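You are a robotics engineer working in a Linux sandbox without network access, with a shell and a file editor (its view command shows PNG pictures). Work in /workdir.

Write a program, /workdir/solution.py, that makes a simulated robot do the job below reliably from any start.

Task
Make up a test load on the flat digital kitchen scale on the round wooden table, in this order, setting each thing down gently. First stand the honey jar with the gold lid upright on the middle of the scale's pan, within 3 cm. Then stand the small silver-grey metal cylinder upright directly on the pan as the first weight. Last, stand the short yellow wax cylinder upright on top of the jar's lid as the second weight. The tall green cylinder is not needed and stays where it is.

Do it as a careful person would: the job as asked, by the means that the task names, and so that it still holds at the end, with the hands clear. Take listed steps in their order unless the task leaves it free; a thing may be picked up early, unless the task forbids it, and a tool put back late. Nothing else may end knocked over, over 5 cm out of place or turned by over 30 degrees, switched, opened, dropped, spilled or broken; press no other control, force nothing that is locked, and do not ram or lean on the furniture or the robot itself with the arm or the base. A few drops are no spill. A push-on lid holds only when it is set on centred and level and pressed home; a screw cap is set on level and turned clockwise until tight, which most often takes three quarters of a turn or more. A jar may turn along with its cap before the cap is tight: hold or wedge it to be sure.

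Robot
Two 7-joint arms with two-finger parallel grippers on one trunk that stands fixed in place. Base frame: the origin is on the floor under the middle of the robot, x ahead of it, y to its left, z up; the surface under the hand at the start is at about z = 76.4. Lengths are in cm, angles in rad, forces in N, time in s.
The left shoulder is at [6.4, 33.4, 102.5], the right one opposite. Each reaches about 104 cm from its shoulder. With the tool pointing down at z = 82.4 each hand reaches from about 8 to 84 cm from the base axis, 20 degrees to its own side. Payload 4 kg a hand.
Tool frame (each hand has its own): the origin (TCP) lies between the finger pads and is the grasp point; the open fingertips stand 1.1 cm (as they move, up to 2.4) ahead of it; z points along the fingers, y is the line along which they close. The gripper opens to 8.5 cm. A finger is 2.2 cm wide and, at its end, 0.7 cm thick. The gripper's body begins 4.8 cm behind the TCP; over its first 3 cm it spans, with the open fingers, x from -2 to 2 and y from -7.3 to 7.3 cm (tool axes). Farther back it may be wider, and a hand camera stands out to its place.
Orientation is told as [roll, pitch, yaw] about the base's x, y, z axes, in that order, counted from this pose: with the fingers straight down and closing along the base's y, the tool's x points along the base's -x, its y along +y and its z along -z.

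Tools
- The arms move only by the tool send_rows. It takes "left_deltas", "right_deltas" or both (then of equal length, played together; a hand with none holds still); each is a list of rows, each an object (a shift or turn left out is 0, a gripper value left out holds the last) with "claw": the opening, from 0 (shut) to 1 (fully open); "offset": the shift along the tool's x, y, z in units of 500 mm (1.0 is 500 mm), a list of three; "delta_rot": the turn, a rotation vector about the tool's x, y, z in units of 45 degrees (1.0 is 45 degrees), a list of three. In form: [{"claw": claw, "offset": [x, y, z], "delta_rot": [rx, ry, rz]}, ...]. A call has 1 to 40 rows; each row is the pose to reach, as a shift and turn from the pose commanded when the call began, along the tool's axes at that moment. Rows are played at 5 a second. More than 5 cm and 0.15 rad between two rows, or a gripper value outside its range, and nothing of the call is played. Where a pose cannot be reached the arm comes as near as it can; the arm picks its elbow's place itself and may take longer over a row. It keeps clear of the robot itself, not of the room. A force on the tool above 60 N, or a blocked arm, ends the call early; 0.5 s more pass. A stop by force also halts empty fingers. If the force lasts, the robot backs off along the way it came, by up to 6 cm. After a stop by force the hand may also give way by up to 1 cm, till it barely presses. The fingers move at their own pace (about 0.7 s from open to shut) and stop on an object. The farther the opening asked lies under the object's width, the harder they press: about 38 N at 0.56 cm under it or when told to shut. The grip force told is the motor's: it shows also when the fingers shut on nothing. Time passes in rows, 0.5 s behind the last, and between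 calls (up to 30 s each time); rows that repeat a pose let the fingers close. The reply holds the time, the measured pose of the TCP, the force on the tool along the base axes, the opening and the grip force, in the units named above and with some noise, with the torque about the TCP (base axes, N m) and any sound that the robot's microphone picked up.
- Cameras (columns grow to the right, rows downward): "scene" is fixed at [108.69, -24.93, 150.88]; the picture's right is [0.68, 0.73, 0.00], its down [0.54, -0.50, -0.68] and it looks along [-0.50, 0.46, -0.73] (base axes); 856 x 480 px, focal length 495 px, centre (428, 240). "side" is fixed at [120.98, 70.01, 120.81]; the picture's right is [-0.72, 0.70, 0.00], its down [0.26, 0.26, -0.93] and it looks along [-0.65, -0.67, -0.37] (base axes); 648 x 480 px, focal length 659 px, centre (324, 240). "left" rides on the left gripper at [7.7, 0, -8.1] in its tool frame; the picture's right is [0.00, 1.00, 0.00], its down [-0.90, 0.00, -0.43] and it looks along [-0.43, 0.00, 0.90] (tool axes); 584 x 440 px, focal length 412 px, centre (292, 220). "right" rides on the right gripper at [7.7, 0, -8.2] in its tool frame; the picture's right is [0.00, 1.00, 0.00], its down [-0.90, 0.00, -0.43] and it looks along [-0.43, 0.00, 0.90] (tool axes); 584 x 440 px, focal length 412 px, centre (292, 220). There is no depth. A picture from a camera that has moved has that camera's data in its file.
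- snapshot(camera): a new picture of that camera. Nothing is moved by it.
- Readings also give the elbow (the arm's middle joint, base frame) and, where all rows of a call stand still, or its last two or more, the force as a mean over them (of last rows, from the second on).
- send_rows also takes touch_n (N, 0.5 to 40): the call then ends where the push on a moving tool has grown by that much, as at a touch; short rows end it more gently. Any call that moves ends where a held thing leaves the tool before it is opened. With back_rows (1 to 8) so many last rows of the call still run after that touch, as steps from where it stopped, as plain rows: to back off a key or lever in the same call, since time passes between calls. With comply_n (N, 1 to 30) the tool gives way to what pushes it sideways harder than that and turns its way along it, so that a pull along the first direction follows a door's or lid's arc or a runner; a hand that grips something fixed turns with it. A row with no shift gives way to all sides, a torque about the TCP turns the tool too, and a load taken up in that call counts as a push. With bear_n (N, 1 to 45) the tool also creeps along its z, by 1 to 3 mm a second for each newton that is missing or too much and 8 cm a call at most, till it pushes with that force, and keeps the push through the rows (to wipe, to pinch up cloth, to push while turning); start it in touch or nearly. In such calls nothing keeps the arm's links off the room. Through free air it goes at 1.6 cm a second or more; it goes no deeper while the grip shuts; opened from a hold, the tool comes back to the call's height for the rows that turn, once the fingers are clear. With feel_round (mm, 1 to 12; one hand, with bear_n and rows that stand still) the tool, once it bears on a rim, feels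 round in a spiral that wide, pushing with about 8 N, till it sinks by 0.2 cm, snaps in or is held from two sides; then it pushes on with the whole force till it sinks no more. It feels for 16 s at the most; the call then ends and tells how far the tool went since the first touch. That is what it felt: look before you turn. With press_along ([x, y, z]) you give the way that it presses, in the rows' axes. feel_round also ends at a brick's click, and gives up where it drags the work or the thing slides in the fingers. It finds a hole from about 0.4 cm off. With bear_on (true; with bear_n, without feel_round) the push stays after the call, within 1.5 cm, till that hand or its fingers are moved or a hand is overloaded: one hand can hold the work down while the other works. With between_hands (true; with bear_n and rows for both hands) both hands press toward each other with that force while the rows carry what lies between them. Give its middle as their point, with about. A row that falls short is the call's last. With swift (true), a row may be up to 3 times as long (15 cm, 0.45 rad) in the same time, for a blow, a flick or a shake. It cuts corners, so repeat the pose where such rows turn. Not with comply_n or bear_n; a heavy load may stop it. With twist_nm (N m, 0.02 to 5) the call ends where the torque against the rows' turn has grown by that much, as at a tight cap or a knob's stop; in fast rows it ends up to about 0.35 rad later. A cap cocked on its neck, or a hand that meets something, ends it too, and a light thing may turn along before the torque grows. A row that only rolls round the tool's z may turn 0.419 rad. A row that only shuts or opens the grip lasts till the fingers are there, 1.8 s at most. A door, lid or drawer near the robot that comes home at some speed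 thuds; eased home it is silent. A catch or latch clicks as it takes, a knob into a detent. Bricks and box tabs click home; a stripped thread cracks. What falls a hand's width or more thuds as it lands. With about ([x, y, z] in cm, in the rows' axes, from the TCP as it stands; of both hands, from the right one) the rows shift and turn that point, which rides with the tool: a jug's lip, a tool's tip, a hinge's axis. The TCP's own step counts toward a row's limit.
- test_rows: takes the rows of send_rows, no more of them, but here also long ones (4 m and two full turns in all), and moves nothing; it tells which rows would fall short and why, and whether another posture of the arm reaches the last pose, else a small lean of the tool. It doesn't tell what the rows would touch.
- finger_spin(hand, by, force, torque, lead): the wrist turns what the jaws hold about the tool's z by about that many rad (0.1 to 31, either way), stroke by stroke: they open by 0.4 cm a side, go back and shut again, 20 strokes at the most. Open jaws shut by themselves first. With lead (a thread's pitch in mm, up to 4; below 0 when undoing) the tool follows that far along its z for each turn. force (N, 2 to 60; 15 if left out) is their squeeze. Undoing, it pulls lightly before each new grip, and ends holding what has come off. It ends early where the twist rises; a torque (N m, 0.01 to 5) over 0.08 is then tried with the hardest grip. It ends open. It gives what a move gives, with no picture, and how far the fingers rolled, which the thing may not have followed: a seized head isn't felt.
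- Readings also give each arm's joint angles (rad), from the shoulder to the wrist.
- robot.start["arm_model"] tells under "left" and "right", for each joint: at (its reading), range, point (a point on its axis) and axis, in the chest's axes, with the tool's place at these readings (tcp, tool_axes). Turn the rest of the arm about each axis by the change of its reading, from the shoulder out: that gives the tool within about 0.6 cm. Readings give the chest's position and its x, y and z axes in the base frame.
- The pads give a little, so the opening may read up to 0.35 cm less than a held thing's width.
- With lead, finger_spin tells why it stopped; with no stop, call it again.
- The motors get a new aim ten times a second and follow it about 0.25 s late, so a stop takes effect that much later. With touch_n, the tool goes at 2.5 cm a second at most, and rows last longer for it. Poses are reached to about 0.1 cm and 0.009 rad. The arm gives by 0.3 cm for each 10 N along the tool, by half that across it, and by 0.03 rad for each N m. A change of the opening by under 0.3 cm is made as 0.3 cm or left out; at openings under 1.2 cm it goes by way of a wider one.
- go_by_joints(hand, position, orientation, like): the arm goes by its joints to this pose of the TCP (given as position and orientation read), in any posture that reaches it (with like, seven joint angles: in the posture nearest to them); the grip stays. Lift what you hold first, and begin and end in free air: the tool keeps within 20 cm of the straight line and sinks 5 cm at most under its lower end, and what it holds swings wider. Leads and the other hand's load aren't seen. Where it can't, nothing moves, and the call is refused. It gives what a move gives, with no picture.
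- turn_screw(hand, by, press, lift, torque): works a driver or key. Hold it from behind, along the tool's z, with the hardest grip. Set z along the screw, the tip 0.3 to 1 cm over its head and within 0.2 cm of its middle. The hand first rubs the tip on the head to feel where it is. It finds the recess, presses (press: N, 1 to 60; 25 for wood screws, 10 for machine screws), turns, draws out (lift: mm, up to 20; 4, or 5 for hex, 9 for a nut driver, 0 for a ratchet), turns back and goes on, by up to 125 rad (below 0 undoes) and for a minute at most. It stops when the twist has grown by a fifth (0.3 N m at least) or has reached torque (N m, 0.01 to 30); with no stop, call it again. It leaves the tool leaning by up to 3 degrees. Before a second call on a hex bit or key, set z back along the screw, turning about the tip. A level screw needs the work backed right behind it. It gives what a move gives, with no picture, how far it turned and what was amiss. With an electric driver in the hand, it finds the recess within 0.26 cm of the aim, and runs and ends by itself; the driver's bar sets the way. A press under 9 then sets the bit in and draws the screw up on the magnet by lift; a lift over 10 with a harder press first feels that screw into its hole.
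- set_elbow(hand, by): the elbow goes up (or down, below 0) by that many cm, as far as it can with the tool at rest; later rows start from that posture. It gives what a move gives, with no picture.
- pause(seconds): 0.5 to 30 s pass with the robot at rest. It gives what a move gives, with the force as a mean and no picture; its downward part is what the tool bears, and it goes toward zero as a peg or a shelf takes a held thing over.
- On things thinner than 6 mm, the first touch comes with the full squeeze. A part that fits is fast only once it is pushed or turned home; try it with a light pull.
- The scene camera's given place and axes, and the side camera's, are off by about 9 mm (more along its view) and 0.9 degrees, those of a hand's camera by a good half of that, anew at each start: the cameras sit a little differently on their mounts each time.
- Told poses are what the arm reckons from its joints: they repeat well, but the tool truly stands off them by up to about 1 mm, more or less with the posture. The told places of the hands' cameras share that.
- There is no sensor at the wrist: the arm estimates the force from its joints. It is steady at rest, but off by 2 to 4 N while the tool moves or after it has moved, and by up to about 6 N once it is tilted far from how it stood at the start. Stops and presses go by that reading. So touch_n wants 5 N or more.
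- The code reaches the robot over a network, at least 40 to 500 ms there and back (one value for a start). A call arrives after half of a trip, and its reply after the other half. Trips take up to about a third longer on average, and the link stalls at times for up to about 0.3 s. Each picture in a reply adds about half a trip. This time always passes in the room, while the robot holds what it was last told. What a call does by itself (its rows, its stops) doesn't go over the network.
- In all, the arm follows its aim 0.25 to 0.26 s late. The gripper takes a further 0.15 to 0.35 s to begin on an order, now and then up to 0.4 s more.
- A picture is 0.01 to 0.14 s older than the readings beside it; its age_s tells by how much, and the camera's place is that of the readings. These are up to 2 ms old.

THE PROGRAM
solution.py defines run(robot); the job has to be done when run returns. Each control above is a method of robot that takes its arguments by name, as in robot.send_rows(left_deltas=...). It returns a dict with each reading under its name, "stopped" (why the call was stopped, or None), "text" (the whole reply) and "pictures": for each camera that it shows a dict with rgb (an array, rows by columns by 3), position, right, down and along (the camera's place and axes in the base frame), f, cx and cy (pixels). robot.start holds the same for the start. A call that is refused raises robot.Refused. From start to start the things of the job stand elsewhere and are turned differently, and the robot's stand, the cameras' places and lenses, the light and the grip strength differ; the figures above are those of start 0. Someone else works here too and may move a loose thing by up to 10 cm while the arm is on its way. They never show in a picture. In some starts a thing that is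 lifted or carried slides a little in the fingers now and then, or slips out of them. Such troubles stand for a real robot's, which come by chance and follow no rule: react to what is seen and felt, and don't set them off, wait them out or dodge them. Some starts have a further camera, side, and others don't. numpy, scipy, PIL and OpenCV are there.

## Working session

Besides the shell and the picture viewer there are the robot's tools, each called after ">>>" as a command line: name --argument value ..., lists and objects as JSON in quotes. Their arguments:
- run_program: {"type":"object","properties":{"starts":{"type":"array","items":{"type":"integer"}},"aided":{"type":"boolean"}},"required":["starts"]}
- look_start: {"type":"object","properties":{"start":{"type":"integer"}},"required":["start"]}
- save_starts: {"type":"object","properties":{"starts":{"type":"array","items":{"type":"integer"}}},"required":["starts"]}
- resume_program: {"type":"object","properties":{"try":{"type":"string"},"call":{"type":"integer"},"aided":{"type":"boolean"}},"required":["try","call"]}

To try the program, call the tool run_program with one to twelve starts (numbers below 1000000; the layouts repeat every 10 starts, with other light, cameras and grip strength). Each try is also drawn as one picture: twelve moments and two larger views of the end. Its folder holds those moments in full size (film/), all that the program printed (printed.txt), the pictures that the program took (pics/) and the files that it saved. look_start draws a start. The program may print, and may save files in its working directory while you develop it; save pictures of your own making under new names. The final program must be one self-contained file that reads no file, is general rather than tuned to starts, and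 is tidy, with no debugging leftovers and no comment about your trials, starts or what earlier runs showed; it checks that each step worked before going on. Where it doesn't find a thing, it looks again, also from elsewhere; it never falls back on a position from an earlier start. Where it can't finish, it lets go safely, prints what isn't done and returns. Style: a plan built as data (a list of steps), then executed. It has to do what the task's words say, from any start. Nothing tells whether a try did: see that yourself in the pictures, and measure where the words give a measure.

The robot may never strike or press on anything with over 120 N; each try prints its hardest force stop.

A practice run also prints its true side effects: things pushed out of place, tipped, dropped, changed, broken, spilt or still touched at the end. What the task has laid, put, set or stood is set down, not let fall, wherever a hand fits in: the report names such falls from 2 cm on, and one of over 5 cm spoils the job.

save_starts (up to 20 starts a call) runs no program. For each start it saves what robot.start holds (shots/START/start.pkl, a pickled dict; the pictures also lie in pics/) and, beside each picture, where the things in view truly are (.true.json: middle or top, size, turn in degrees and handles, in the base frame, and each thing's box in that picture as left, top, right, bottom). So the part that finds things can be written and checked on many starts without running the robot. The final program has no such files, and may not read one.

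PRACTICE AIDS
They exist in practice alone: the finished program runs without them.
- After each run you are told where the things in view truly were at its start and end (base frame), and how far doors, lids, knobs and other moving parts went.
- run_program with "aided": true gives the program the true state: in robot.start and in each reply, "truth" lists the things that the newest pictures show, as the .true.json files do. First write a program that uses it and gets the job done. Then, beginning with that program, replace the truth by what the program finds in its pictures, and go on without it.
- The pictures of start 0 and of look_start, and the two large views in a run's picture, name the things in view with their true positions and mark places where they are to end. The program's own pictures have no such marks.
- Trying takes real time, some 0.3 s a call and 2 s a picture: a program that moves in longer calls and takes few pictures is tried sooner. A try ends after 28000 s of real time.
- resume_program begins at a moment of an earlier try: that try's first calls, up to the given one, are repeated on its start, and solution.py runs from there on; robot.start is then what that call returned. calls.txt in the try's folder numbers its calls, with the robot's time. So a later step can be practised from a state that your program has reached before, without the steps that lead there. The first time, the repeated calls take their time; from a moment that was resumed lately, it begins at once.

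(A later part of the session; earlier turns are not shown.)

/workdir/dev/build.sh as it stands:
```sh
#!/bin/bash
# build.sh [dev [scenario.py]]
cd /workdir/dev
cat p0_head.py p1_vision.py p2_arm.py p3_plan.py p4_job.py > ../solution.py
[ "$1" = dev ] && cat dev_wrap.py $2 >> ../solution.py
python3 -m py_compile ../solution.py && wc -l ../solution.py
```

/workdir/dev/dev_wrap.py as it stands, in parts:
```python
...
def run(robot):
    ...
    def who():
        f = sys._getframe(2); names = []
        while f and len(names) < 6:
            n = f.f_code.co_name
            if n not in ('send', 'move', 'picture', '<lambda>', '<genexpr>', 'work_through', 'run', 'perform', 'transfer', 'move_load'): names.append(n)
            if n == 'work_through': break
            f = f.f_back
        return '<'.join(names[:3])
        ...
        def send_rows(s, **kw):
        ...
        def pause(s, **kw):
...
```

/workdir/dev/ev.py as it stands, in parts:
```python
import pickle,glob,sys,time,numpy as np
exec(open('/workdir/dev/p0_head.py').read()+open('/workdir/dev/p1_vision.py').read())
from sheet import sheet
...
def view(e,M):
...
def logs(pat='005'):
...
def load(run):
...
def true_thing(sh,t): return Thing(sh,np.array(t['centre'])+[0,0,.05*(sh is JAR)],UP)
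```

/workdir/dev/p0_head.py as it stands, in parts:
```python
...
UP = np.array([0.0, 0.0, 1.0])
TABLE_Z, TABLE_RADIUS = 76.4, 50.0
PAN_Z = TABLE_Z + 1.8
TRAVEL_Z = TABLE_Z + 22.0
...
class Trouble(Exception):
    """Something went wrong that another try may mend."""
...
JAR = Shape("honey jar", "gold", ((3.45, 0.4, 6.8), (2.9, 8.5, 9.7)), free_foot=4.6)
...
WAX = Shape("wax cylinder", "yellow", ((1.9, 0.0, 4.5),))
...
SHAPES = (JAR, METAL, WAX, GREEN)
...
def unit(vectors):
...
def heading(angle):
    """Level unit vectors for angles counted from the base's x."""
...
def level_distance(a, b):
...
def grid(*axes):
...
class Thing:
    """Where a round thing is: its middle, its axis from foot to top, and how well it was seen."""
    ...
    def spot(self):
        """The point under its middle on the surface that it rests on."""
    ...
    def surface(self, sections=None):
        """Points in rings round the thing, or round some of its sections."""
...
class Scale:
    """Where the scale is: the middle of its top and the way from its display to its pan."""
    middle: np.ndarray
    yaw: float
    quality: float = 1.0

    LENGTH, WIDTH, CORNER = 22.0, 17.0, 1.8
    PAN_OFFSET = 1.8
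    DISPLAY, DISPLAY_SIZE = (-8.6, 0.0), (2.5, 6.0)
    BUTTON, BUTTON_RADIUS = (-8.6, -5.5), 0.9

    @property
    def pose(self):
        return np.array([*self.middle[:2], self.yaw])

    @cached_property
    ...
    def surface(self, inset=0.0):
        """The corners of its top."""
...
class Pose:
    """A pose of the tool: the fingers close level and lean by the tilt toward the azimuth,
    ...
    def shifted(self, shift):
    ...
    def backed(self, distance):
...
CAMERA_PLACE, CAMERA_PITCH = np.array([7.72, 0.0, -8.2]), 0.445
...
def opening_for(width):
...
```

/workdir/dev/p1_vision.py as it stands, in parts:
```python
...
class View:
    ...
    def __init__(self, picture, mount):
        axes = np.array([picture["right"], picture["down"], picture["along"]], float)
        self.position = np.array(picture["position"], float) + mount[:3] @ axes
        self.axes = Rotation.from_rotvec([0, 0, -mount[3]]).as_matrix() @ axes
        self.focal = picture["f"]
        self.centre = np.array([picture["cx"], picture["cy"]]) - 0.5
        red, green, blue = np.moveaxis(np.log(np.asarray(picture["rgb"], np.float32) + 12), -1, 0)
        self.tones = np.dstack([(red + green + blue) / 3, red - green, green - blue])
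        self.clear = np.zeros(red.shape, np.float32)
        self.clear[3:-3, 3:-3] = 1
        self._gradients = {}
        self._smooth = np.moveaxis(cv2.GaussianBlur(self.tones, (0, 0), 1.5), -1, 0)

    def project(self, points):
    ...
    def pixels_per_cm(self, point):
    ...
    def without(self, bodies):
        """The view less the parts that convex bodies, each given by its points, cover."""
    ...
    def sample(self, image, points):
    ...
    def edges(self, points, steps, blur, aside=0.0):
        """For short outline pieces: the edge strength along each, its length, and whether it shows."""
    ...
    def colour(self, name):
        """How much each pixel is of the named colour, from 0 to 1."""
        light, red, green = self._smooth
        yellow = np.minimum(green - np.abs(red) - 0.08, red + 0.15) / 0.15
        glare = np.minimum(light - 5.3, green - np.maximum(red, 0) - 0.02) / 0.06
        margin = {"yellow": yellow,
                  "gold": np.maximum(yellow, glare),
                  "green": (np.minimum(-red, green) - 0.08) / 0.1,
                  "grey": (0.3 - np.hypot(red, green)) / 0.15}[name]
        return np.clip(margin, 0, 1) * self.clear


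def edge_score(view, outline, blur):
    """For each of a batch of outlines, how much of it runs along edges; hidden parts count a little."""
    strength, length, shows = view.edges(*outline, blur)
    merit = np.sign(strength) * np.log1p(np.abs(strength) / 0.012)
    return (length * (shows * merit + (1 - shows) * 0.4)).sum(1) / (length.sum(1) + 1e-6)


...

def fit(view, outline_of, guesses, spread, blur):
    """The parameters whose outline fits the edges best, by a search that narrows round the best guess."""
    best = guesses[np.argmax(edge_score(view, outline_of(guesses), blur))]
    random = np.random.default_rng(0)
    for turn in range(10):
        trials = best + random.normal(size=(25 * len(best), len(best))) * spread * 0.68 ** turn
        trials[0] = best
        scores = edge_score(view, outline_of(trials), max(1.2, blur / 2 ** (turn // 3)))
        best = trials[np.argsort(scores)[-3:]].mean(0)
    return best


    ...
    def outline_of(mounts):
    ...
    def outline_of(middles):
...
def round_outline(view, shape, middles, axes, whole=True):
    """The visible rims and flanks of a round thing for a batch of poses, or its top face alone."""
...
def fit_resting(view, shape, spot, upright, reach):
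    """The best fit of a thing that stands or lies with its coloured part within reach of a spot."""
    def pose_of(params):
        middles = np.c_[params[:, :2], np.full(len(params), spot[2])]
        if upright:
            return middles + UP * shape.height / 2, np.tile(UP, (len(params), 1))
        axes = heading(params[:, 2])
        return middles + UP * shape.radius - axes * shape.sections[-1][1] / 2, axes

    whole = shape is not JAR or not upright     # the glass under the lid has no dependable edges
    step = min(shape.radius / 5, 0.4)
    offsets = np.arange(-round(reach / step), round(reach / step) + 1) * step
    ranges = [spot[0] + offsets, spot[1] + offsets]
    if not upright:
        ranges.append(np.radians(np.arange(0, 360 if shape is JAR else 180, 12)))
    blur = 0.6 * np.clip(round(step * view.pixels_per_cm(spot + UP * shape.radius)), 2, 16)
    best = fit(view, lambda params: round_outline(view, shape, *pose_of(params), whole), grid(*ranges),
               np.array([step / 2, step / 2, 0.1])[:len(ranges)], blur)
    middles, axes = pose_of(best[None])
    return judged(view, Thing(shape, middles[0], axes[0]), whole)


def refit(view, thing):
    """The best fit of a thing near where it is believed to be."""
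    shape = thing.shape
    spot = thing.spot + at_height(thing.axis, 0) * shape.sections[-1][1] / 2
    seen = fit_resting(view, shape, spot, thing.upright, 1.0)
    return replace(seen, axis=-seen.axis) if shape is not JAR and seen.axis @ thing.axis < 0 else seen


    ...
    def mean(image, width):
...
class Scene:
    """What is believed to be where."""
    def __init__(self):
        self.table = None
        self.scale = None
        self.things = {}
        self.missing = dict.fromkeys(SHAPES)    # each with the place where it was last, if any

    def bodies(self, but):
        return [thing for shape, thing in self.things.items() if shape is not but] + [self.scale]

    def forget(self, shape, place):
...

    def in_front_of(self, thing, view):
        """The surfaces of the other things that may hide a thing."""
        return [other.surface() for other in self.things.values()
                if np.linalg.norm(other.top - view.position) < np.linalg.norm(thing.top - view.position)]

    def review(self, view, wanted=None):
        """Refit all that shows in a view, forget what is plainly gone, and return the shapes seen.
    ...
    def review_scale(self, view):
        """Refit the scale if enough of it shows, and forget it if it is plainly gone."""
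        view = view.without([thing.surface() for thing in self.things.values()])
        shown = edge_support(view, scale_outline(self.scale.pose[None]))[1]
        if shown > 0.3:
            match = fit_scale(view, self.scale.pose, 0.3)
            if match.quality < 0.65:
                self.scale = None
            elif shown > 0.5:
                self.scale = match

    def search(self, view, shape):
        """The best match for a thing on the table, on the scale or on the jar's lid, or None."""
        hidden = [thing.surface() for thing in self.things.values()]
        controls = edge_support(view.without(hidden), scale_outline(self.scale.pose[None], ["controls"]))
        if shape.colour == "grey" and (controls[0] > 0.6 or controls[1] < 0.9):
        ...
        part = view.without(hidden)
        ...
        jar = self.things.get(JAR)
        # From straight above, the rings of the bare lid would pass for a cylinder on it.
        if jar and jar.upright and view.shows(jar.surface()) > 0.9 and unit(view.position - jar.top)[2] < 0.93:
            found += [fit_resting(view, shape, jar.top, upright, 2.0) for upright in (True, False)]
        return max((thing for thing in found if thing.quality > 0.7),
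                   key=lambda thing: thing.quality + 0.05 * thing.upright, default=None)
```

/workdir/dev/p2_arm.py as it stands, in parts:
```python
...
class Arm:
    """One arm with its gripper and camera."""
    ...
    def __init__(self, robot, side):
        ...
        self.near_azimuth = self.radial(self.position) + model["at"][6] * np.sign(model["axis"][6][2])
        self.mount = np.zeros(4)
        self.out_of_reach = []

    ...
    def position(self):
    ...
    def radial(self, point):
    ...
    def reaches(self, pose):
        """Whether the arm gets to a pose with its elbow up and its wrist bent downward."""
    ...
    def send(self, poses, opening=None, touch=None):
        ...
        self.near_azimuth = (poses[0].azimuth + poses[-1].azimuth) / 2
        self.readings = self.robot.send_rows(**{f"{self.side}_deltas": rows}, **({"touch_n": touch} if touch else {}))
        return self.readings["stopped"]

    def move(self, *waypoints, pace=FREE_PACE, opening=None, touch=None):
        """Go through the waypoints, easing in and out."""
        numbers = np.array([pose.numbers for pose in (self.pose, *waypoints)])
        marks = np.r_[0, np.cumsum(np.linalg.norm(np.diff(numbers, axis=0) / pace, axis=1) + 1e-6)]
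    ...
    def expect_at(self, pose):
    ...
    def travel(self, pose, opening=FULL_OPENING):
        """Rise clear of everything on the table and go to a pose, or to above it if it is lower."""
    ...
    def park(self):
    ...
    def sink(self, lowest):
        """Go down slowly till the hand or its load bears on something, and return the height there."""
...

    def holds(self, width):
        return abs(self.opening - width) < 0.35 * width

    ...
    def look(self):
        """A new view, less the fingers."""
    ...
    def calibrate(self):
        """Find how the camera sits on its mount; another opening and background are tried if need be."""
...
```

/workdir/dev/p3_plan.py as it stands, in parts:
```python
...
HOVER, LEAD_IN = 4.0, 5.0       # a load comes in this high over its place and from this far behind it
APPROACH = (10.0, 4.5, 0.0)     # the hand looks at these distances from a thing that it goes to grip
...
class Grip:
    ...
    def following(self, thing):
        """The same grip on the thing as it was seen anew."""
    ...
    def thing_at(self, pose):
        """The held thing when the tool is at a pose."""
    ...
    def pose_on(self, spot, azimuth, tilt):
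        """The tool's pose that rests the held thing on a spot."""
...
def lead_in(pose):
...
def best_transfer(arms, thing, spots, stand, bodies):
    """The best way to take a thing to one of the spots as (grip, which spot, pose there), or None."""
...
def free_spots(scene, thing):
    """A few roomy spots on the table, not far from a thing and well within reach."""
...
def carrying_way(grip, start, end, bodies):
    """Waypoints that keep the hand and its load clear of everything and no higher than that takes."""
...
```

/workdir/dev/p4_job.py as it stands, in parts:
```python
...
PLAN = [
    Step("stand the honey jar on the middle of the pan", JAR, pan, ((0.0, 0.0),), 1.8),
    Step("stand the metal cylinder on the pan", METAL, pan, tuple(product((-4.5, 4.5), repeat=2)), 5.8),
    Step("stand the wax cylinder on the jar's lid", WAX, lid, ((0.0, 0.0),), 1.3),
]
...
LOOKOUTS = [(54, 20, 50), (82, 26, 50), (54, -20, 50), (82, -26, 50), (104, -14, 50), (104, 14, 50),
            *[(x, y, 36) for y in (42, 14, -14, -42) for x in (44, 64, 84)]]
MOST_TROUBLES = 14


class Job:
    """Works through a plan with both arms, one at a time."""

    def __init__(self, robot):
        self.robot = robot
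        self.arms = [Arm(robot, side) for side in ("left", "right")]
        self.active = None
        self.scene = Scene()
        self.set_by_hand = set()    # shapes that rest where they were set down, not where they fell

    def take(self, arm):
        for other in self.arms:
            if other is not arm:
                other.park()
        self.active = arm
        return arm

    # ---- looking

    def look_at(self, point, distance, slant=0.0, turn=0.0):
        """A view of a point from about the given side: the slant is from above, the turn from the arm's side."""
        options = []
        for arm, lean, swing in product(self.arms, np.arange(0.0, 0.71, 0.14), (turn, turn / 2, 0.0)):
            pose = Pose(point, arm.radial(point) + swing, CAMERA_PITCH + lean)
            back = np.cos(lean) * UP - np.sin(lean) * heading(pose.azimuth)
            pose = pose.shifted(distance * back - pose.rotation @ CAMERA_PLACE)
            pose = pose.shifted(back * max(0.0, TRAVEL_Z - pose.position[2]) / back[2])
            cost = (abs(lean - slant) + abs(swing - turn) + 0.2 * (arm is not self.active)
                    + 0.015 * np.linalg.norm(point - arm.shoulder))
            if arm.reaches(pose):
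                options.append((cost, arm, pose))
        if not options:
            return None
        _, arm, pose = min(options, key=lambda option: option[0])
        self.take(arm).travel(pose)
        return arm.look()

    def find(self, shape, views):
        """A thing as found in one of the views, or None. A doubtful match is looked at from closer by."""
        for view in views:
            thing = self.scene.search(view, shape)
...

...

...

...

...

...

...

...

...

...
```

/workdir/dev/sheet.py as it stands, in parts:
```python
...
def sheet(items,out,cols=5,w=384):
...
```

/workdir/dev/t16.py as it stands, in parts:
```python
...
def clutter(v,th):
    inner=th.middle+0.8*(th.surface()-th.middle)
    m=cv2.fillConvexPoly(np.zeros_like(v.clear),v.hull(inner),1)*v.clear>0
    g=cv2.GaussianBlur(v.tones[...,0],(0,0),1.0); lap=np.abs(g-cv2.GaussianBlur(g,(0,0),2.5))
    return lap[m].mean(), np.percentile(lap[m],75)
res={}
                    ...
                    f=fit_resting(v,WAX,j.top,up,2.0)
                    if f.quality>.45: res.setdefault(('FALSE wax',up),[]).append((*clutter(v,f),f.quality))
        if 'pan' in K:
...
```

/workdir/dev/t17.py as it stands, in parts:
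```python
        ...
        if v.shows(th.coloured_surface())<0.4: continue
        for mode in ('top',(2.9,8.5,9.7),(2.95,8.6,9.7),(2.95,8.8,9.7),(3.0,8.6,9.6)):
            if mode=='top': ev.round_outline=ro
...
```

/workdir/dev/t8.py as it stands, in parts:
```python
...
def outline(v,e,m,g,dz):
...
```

```bash
cd /workdir/dev; python3 - <<'E'
s=open('t16.py').read()
s=s.replace("inner=th.middle+0.8*(th.surface()-th.middle)","inner=2*th.middle-th.spot+0.7*th.shape.radius*heading(np.arange(12)*np.pi/6)")
s=s.replace("np.percentile(lap[m],75)","g[m].std()").replace("'p75'","'std'")
s=s.replace("if f.quality>.45: res.setdefault(('FALSE wax',up),[])","if f.quality>.45: res.setdefault(('FALSE wax',up,bool(unit(v.position-j.top)[2]<.95)),[])")
open('t16.py','w').write(s)
s=open('p1_vision.py').read()
s=s.replace('''def edge_score(view, outline, blur):
    """For each of a batch of outlines, how much of it runs along edges; hidden parts count a little."""
    strength, length, shows = view.edges(*outline, blur)
    merit = np.sign(strength) * np.log1p(np.abs(strength) / 0.012)
''','''def edge_score(view, outline, blur, lining=None):
    """For each of a batch of outlines, how much of it runs along edges; hidden parts count a little.
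    With a lining (a colour map), edges count fully only where that colour lies just inside them."""
    strength, length, shows = view.edges(*outline, blur)
    merit = np.sign(strength) * np.log1p(np.abs(strength) / 0.012)
    if lining is not None:
        merit *= 0.3 + 0.7 * view.sample(lining, 0.9 * outline[0] + 0.1 * outline[0].mean(1, keepdims=True))
''')
s=s.replace("def fit(view, outline_of, guesses, spread, blur):","def fit(view, outline_of, guesses, spread, blur, lining=None):")
s=s.replace("edge_score(view, outline_of(guesses), blur))]","edge_score(view, outline_of(guesses), blur, lining))]")
s=s.replace("max(1.2, blur / 2 ** (turn // 3)))","max(1.2, blur / 2 ** (turn // 3)), lining)")
s=s.replace("np.array([step / 2, step / 2, 0.1])[:len(ranges)], blur)","np.array([step / 2, step / 2, 0.1])[:len(ranges)], blur, None if whole else view.colour(shape.colour))")
open('p1_vision.py','w').write(s)
s=open('t17.py').read()
s=s.replace("('top',(2.9,8.5,9.7),(2.95,8.6,9.7),(2.95,8.8,9.7),(3.0,8.6,9.6))","('top',)")
open('t17.py','w').write(s)
E
(python3 t16.py > o16 &  python3 t17.py > o17; wait); cat o16 o17
```

```text
('FALSE metal', -10.4) 74 mean [0.018 0.055 0.08  0.125 0.219] std [0.046 0.139 0.17  0.249 0.46 ] q [0.53 0.8  0.92]
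('FALSE metal', 7.5) 39 mean [nan nan nan nan nan] std [nan nan nan nan nan] q [0.5  0.59 0.73]
('FALSE wax', False, False) 65 mean [0.006 0.011 0.02  0.033 0.052] std [0.036 0.06  0.184 0.247 0.404] q [0.47 0.64 0.81]
('FALSE wax', False, True) 18 mean [0.003 0.006 0.018 0.057 0.082] std [0.012 0.027 0.094 0.194 0.232] q [0.46 0.62 0.85]
('FALSE wax', True, False) 64 mean [0.006 0.013 0.02  0.034 0.054] std [0.033 0.06  0.186 0.237 0.387] q [0.49 0.82 1.  ]
('FALSE wax', True, True) 21 mean [0.003 0.006 0.014 0.054 0.072] std [0.031 0.033 0.059 0.184 0.231] q [0.47 0.62 0.94]
('green', 'table') 52 mean [0.002 0.003 0.005 0.008 0.011] std [0.006 0.01  0.017 0.022 0.025] q [0.95 1.   1.  ]
('metal', 'pan') 33 mean [0.003 0.004 0.009 0.015 0.022] std [0.01  0.013 0.017 0.021 0.047] q [0.77 0.98 1.  ]
('metal', 'table') 73 mean [0.003 0.004 0.02  0.056 0.063] std [0.006 0.01  0.015 0.086 0.115] q [0.76 1.   1.  ]
('wax', 'lid') 15 mean [0.001 0.002 0.003 0.018 0.036] std [0.014 0.018 0.025 0.168 0.345] q [0.59 0.79 0.93]
('wax', 'table') 76 mean [0.001 0.002 0.004 0.008 0.009] std [0.004 0.008 0.015 0.085 0.114] q [0.97 1.   1.  ]
('back', 'top') 20 err [0.16 0.24 0.37] q [0.75 0.77 1.  ]
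('down', 'top') 12 err [0.25 0.29 0.57] q [0.61 0.64 0.78]
('hover', 'top') 12 err [0.11 0.21 0.22] q [0.96 1.   1.  ]
('look<look_', 'top') 11 err [0.27 0.39 0.45] q [0.88 0.88 1.  ]
('look<pick_', 'top') 3 err [0.18 0.2  0.2 ] q [0.72 0.77 0.96]
('lost', 'top') 8 err [0.16 0.41 0.61] q [0.66 0.67 0.89]
('lower', 'top') 11 err [0.18 0.29 0.3 ] q [0.63 0.68 0.88]
('over', 'top') 19 err [0.18 0.36 0.45] q [0.75 0.87 1.  ]
('survey', 'top') 16 err [0.24 0.35 0.56] q [0.81 0.92 1.  ]
('up', 'top') 20 err [0.15 0.29 0.35] q [0.71 0.75 0.89]
('waxon', 'top') 15 err [0.18 0.32 0.38] q [0.63 0.68 0.88]/workdir/dev/t16.py:7: RuntimeWarning: Mean of empty slice.
  return lap[m].mean(), g[m].std()
numpy/_core/_methods.py:144: RuntimeWarning: invalid value encountered in divide
  ret = ret.dtype.type(ret / rcount)
numpy/_core/_methods.py:222: RuntimeWarning: Degrees of freedom <= 0 for slice
  ret = _var(a, axis=axis, dtype=dtype, out=out, ddof=ddof,
numpy/_core/_methods.py:180: RuntimeWarning: invalid value encountered in divide
  arrmean = um.true_divide(arrmean, div, out=arrmean,
numpy/_core/_methods.py:214: RuntimeWarning: invalid value encountered in divide
  ret = ret.dtype.type(ret / rcount)
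```

```bash
cd /workdir/dev; cat > t18.py <<'E'
from ev import *
items=[]
for n in [n for n,_ in logs()]+['006_start6']:
    L,M=load(n)
    for i,e in enumerate(L):
        K=e['known']
        if e['cam'] not in M or 'wax' not in K or not 90<K['wax']['centre'][2]<91 or e['tag'].startswith('open'): continue
        v=view(e,M); th=true_thing(WAX,K['wax']); f=refit(v,th); im=np.array(e['pic']['rgb']).copy()
        c=v.project(th.middle).astype(int); k=3; r=int(4.5*v.pixels_per_cm(th.foot)); x0,y0=max(c[0]-r,0),max(c[1]-r,0)
        im=cv2.resize(im[y0:y0+2*r,x0:x0+2*r],None,fx=k,fy=k,interpolation=cv2.INTER_CUBIC)
        P,S=round_outline(v,WAX,f.middle[None],f.axis[None])
        for p,s in zip(P[0],S[0]):
            if np.any(s): cv2.circle(im,tuple(((v.project(p)-[x0,y0]+.5)*k).astype(int).tolist()),2,(255,0,0),-1)
        items.append((im,f'{n[4:]} {i} q{f.quality:.2f} e{level_distance(f.middle,th.middle):.2f}'))
sheet(items,'/workdir/v/a.png',5,380)
E
python3 t18.py
```

```text
(no output)
```

View /workdir/v/a.png

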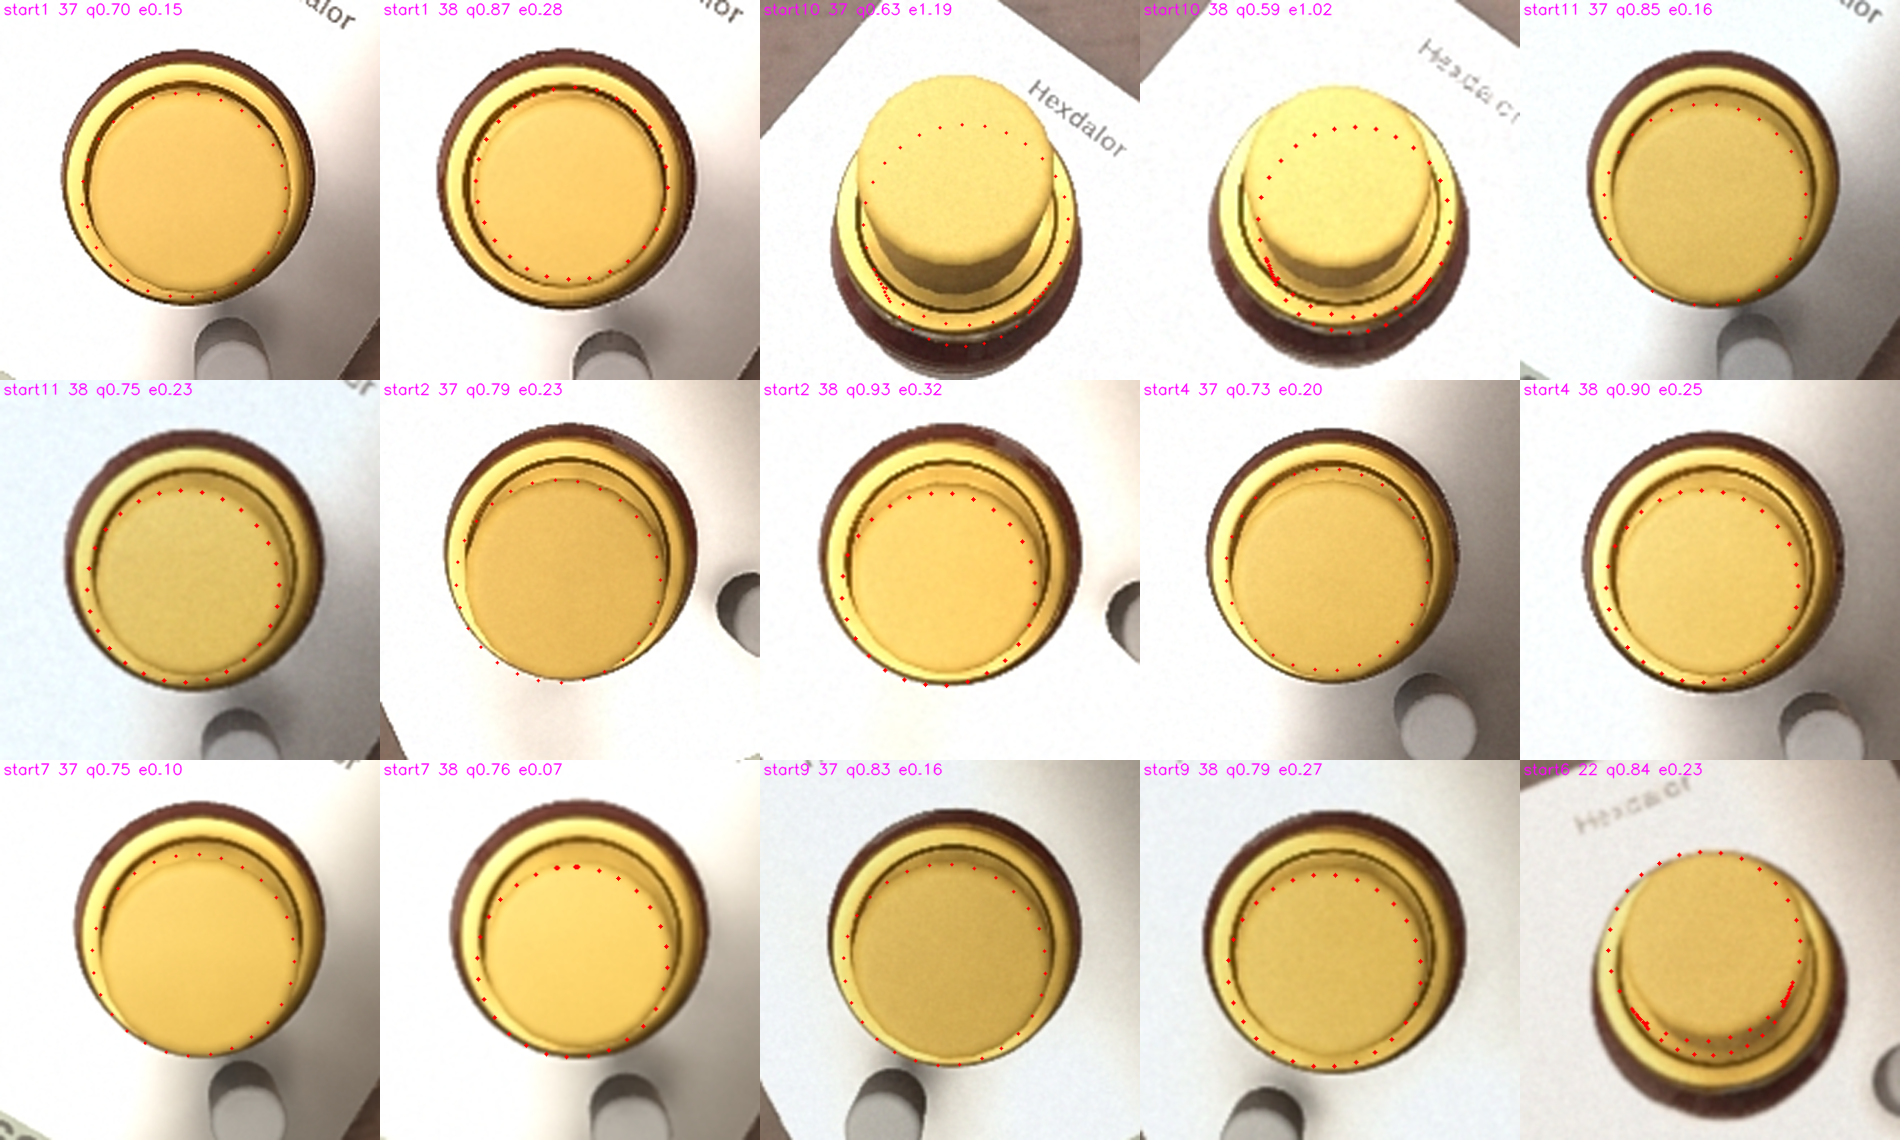

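```bash
cd /workdir/dev; cat > t19.py <<'E'
from ev import *
def fit_on_lid(view,shape,lid,k,mode):
    offsets=np.arange(-2.4,2.41,0.1); tops=lid+grid(offsets,offsets,[shape.height])
    disc=grid(np.linspace(-1,1,17),np.linspace(-1,1,17),[0.]); disc=k*shape.radius*disc[np.linalg.norm(disc,axis=1)<=1]
    P=tops[:,None]+disc
    T=view.sample(cv2.GaussianBlur(view.tones,(0,0),1.2),P); col=view.sample(view.colour('yellow'),P).mean(1)
    if mode==0: r=np.sqrt(T.var(1).sum(-1))
    else:
        A=np.c_[np.ones(len(disc)),disc[:,:2]]; H=np.eye(len(disc))-A@np.linalg.pinv(A)
        r=np.sqrt((np.einsum('ij,njc->nic',H.astype(np.float32),T,optimize=True)**2).mean(1).sum(-1))
    r=r+0.2*(1-col); i=r.argmin(); return tops[i],r[i]
res={}
for n in [n for n,_ in logs()]+['006_start6','006_start3']:
    L,M=load(n)
    for i,e in enumerate(L):
        K=e['known']
        if e['cam'] not in M or 'jar' not in K or e['tag'].split()[0] in('grip','lift','carry','lower','open','shut','down') or 'load' in e['tag']: continue
        v=view(e,M); j=true_thing(JAR,K['jar']); on='wax' in K and 90<K['wax']['centre'][2]<91
        if v.shows(j.surface())<.9: continue
        for k in (0.8,0.9):
          for mode in (0,1):
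            p,r=fit_on_lid(v,WAX,j.top,k,mode)
            res.setdefault((k,mode,on),[]).append((r,level_distance(p,np.array(K['wax']['centre'])) if on else 0))
for k,r in sorted(res.items()):
    r=np.array(r); print(k,len(r),np.percentile(r[:,0],[0,5,50,90,100]).round(3),'err',np.percentile(r[:,1],[50,100]).round(2))
E
python3 t19.py
```

```text
(0.8, 0, False) 88 [0.058 0.082 0.198 0.242 0.273] err [0. 0.]
(0.8, 0, True) 15 [0.026 0.027 0.037 0.045 0.048] err [0.22 0.36]
(0.8, 1, False) 88 [0.05  0.069 0.168 0.22  0.24 ] err [0. 0.]
(0.8, 1, True) 15 [0.006 0.006 0.008 0.009 0.01 ] err [0.1  0.22]
(0.9, 0, False) 88 [0.054 0.077 0.199 0.256 0.424] err [0. 0.]
(0.9, 0, True) 15 [0.034 0.035 0.043 0.052 0.057] err [0.1  0.22]
(0.9, 1, False) 88 [0.051 0.072 0.175 0.227 0.384] err [0. 0.]
(0.9, 1, True) 15 [0.013 0.013 0.015 0.018 0.018] err [0.1  0.14]
```

```bash
cd /workdir/dev; python3 - <<'E'
s=open('p0_head.py').read()
s=s.replace('''    LENGTH, WIDTH, CORNER = 22.0, 17.0, 1.8
''','''    name = "scale"
    LENGTH, WIDTH, CORNER = 22.0, 17.0, 1.8
''')
open('p0_head.py','w').write(s)
s=open('p1_vision.py').read()
s=s.replace('''def refit(view, thing):
    """The best fit of a thing near where it is believed to be."""
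    shape = thing.shape
''','''def fit_on_lid(view, shape, spot):
    """The best fit of a matte cylinder that stands on the jar's lid near a spot. The lid's rings
    would mislead an outline, so it is told by its top: the one plain disc of its size there."""
    offsets, across = np.arange(-2.4, 2.41, 0.1), np.linspace(-1, 1, 17)
    tops, disc = spot + grid(offsets, offsets, [shape.height]), grid(across, across, [0.0])
    disc = 0.85 * shape.radius * disc[np.linalg.norm(disc, axis=1) <= 1]
    tones = view.sample(view.smooth, tops[:, None] + disc)
    slopes = disc + UP
    roughness = np.sqrt(((tones - slopes @ (np.linalg.pinv(slopes) @ tones)) ** 2).mean(1).sum(1))
    roughness += 0.2 * (1 - view.sample(view.colour(shape.colour), tops[:, None] + disc).mean(1))
    best = roughness.argmin()
    return Thing(shape, tops[best] - UP * shape.height / 2, UP, np.interp(roughness[best], [0.02, 0.05], [1, 0]))


def refit(view, thing):
    """The best fit of a thing near where it is believed to be."""
    shape = thing.shape
    if thing.spot[2] > PAN_Z + JAR.height / 2:
        return fit_on_lid(view, shape, thing.spot)
''')
s=s.replace('''        self._smooth = np.moveaxis(cv2.GaussianBlur(self.tones, (0, 0), 1.5), -1, 0)
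''','')
s=s.replace('''        self.clear = np.zeros(red.shape, np.float32)
''','''        self.smooth = cv2.GaussianBlur(self.tones, (0, 0), 1.4)
        self.clear = np.zeros(red.shape, np.float32)
''')
s=s.replace("light, red, green = self._smooth","light, red, green = np.moveaxis(self.smooth, -1, 0)")
old=s[s.index("        # From straight above, the rings"):s.index("        return max((thing for thing in found if thing.quality > 0.7)")]
s=s.replace(old,'''        if shape is WAX and jar and jar.upright and view.shows(jar.surface()) > 0.9:
            found.append(fit_on_lid(view, shape, jar.top))
''')
s=s.replace("self.missing = dict.fromkeys(SHAPES)    # each with the place where it was last, if any","self.missing = dict.fromkeys((Scale, *SHAPES))      # what is to be searched for, and where it was last")
s=s.replace('''            if match.quality < 0.65:
                self.scale = None
''','''            if match.quality < 0.65:
                self.missing[Scale] = self.scale.middle
''')
s=s.replace('''    def in_front_of(''','''    def expect_unchanged(self):
        if self.missing:
            raise Trouble(f"the {next(iter(self.missing)).name} is not where it was")

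    def in_front_of(''')
open('p1_vision.py','w').write(s)
s=open('p2_arm.py').read()
s=s.replace('''        self.readings = self.robot.send_rows(**{f"{self.side}_deltas": rows}, **({"touch_n": touch} if touch else {}))
        return self.readings["stopped"]
''','''        try:
            self.readings = self.robot.send_rows(**{f"{self.side}_deltas": rows}, **({"touch_n": touch} if touch else {}))
        except self.robot.Refused as refusal:
            raise Trouble(f"a move of the {self.side} arm was refused: {refusal}") from refusal
        return self.readings["stopped"]
''')
s=s.replace('''    def holds(self, width):''','''    def wait(self, seconds):
        self.readings = self.robot.pause(seconds=seconds)

    def holds(self, width):''')
open('p2_arm.py','w').write(s)
s=open('p4_job.py').read()
a=s.index('class Job:')
s=s[:a]+'''class Job:
    """Works through a plan with both arms, one at a time."""

    def __init__(self, robot):
        self.arms = [Arm(robot, side) for side in ("left", "right")]
        self.active = None
        self.scene = Scene()
        self.load = None            # the grip on what is in hand
        self.set_by_hand = set()    # shapes that rest where they were set down, not where they fell

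    def take(self, arm):
        for other in self.arms:
            if other is not arm:
                other.park()
        self.active = arm
        return arm

    # ---- looking

    def look_at(self, point, distance, slant=0.0, turn=0.0):
        """A view of a point, or None if no camera gets there. As far as reach allows, the line of
        sight slants from the vertical and is turned from the arm's own direction as asked."""
        options = []
        for arm, lean, swing in product(self.arms, np.arange(0.0, 0.71, 0.14), (turn, turn / 2, 0.0)):
            pose = Pose(point, arm.radial(point) + swing, CAMERA_PITCH + lean)
            back = np.cos(lean) * UP - np.sin(lean) * heading(pose.azimuth)
            pose = pose.shifted(distance * back - pose.rotation @ CAMERA_PLACE)
            pose = pose.shifted(back * max(0.0, TRAVEL_Z - pose.position[2]) / back[2])
            cost = (abs(lean - slant) + abs(swing - turn) + 0.2 * (arm is not self.active)
                    + 0.015 * np.linalg.norm(point - arm.shoulder))
            if arm.reaches(pose):
                options.append((cost, arm, pose))
        if not options:
            return None
        _, arm, pose = min(options, key=lambda option: option[0])
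        self.take(arm).travel(pose)
        return arm.look()

    def find(self, shape, views):
        """A thing as found in one of the views, or None. A doubtful match is looked at from closer by."""
        for view in views:
            thing = self.scene.search(view, shape)
            if thing and not (thing.upright and thing.quality > 0.95):
                closer = self.look_at(thing.middle, 28, slant=0.28)
                thing = closer and self.scene.search(closer, shape)
            if thing:
                return thing
        return None

    def find_missing(self):
        """Search for the table, then for the scale and each thing whose place is not known."""
        scene = self.scene
        lookout = lru_cache(maxsize=None)(lambda x, y, distance: self.look_at(np.array([x, y, TABLE_Z]), distance))

        def views(last=None):
            first = [] if last is None else [(*last[:2], 42)]
            return filter(None, (lookout(*where) for where in first + LOOKOUTS))

        if scene.table is None:
            scene.table = next((middle for middle in map(find_table, views()) if middle is not None), None)
        if scene.table is not None and Scale in scene.missing:
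            scene.scale = next(filter(None, map(find_scale, views(scene.missing[Scale]))), None)
            del scene.missing[Scale]
        for shape in SHAPES:
            if scene.scale and shape in scene.missing:
                thing = self.find(shape, views(scene.missing[shape]))
                del scene.missing[shape]
                if thing:
                    scene.things[shape] = thing

    def inspect(self, shapes):
        """Look at things on the scale, from further sides till each is seen or known to be gone."""
        scene, unseen = self.scene, set(shapes)
        for slant, turn in ((0.14, 0.0), (0.28, 1.2), (0.28, -1.2), (0.0, 0.0)):
            view = self.look_at(scene.scale.pan + UP * 5, 33, slant, turn)
            if view:
                unseen -= scene.review(view) | set(scene.missing)
                scene.review_scale(view)
            if not unseen:
                return
        for shape in unseen:
            scene.forget(shape, scene.things[shape].spot)

    def look_past_load(self):
        """Check with the load in hand that the scale and the things in view are still in their places."""
        arm = self.load.arm
        thing = self.load.thing_at(arm.pose)
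        view = arm.look().without([thing.middle + 1.25 * (thing.surface() - thing.middle)])
        self.scene.review(view)
        self.scene.review_scale(view)
        self.scene.expect_unchanged()

    # ---- handling

    def pick_up(self, grip):
        """Go down to a thing, following it by sight, and close the fingers on it."""
        scene, arm, shape = self.scene, self.take(grip.arm), grip.thing.shape
        scene.things[shape] = grip.thing
        arm.travel(grip.pose.backed(APPROACH[0]), opening_for(grip.width))
        for distance in APPROACH:
            arm.move(grip.pose.backed(distance), touch=10)
            arm.expect_at(grip.pose.backed(distance))
            scene.review(arm.look(), wanted=shape)
            scene.expect_unchanged()
            if distance:
                grip = grip.following(scene.things[shape])
            elif level_distance(scene.things[shape].middle, grip.thing.middle) > 0.9:
                raise Trouble(f"the {shape.name} has shifted")
        arm.grip(0.0)
        self.set_by_hand.discard(shape)
        if abs(arm.opening - grip.width) > 0.7:
            arm.grip(opening_for(grip.width))
            scene.forget(shape, grip.thing.spot)
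            raise Trouble(f"the fingers did not close on the {shape.name}")
        del scene.things[shape]
        self.load = grip

    def move_load(self, *waypoints):
        arm = self.load.arm
        arm.move(*waypoints, pace=Arm.LOADED_PACE)
        if not arm.holds(self.load.width):
            raise Trouble(f"the {self.load.thing.shape.name} slipped out")
        arm.expect_at(waypoints[-1])

    def carry(self, end):
        lifted, *way = carrying_way(self.load, self.load.arm.pose, end, self.scene.bodies())
        self.move_load(lifted)
        self.move_load(*way, end)

    def set_down(self, pose):
        """Lower the load by touch, let go and draw back. A touch that comes early has to repeat itself."""
        grip, arm, height = self.load, self.load.arm, pose.position[2]
        thing = grip.thing_at(pose)
        touches = [height, arm.sink(height - 1.2)]
        while touches[-1] > height + 0.4 and abs(touches[-1] - touches[-2]) > 0.3 and len(touches) < 6:
            self.move_load(arm.pose.shifted(UP * 0.6))
            touches.append(arm.sink(height - 1.2))
        if touches[-1] > height + 2.6:
            raise Trouble(f"something is under the {thing.shape.name}")
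        arm.grip(opening_for(grip.width))
        self.load = None
        self.scene.things[thing.shape] = thing
        self.set_by_hand.add(thing.shape)
        arm.move(arm.pose.backed(8.0), pace=Arm.LOADED_PACE * 1.5)

    def unload(self):
        """After trouble: put the load back, or else down on whatever is under it, if it is still held."""
        grip, arm = self.load, self.load.arm
        arm.wait(2.0)
        if arm.holds(grip.width):
            try:
                self.carry(grip.pose.shifted(UP * HOVER))
                self.set_down(grip.pose)
                return
            except Trouble:
                if self.load and arm.holds(grip.width):
                    arm.sink(TABLE_Z)
        arm.grip(opening_for(grip.width))
        self.load = None
        self.scene.forget(grip.thing.shape, arm.position)

    def transfer(self, grip, place, spot_now):
        """Take a thing to its place, which follows the spot as that is seen on the way."""
        self.pick_up(grip)
        self.carry(lead_in(place))
        self.look_past_load()
        place = self.load.pose_on(spot_now(), place.azimuth, place.tilt)
        self.move_load(place.shifted(UP * HOVER))
        self.look_past_load()
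        self.set_down(place)

    def perform(self, step):
        """Stand the step's thing in its place or, where no grip allows that, move it to a freer spot first."""
        scene = self.scene
        thing, bodies = scene.things[step.shape], scene.bodies(but=step.shape)
        direct = best_transfer(self.arms, thing, step.spots(scene), True, bodies)
        if direct:
            grip, index, place = direct
            self.transfer(grip, place, lambda: step.spots(scene)[index])
            self.inspect(shape for shape, each in scene.things.items() if each.spot[2] > TABLE_Z + 1)
            return
        spots = free_spots(scene, thing)
        aside = (best_transfer(self.arms, thing, spots, True, bodies)
                 or best_transfer(self.arms, thing, spots, False, bodies))
        if aside is None:
            scene.forget(step.shape, thing.spot)
            raise Trouble(f"no grip is free on the {step.shape.name}")
        grip, index, place = aside
        self.transfer(grip, place, lambda: spots[index])

    # ---- the plan

    def undone(self, plan):
        """The steps from the first one on that is not seen to hold."""
        for index, step in enumerate(plan):
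            if not (self.scene.scale and step.shape in self.set_by_hand and step.holds(self.scene)):
                return plan[index:]
        return []

    def advance(self, plan):
        """Mend what the last trouble left and try the next step; returns whether there was one to try."""
        if self.load:
            self.unload()
        for arm in self.arms:
            if arm.mount is None:
                arm.calibrate()
        self.find_missing()
        steps = self.undone(plan)
        if not steps:
            return False
        if self.scene.scale is None or steps[0].shape not in self.scene.things:
            print("Not found: the", steps[0].shape.name if self.scene.scale else Scale.name)
            return False
        print("Step:", steps[0].words)
        self.perform(steps[0])
        return True

    def finish(self):
        if self.load:
            self.unload()
        for arm in self.arms:
            arm.park()


def run(robot):
    job = Job(robot)
    for _ in range(len(PLAN) + SPARE_TRIES):
        try:
            if not job.advance(PLAN):
                break
        except Trouble as trouble:
            print("Trouble:", trouble)
    try:
        job.finish()
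    except Trouble as trouble:
        print("Not done: clear the hands;", trouble)
    for step in job.undone(PLAN):
        print("Not done:", step.words)
'''
s=s.replace('MOST_TROUBLES = 14','SPARE_TRIES = 14')
open('p4_job.py','w').write(s)
s=open('p1_vision.py').read()
s=s.replace("def bodies(self, but):","def bodies(self, but=None):")
open('p1_vision.py','w').write(s)
s=open('p2_arm.py').read()
s=s.replace("self.mount = np.zeros(4)\n","self.mount = None\n")
open('p2_arm.py','w').write(s)
s=open('dev_wrap.py').read()
s=s.replace("'work_through', 'run'","'advance', 'run'").replace("if n == 'work_through'","if n == 'advance'")
open('dev_wrap.py','w').write(s)
E
./build.sh dev; cat > rep.py <<'E'
import sys,glob,re
for d in sorted(glob.glob(f'/workdir/runs/{sys.argv[1]}_*'),key=lambda d:int(d.split('start')[-1])):
    t=open(d+'/out.txt').read().splitlines()
    print(d.split('/')[-1],' | '.join(l[:70].replace('Step: stand the ','>').split(' on ')[0] for l in t if not l.startswith(' ')), ' mounts',re.findall(r'mount .* q=(\S+)','\n'.join(t)))
E
```

```text
1290 ../solution.py
```

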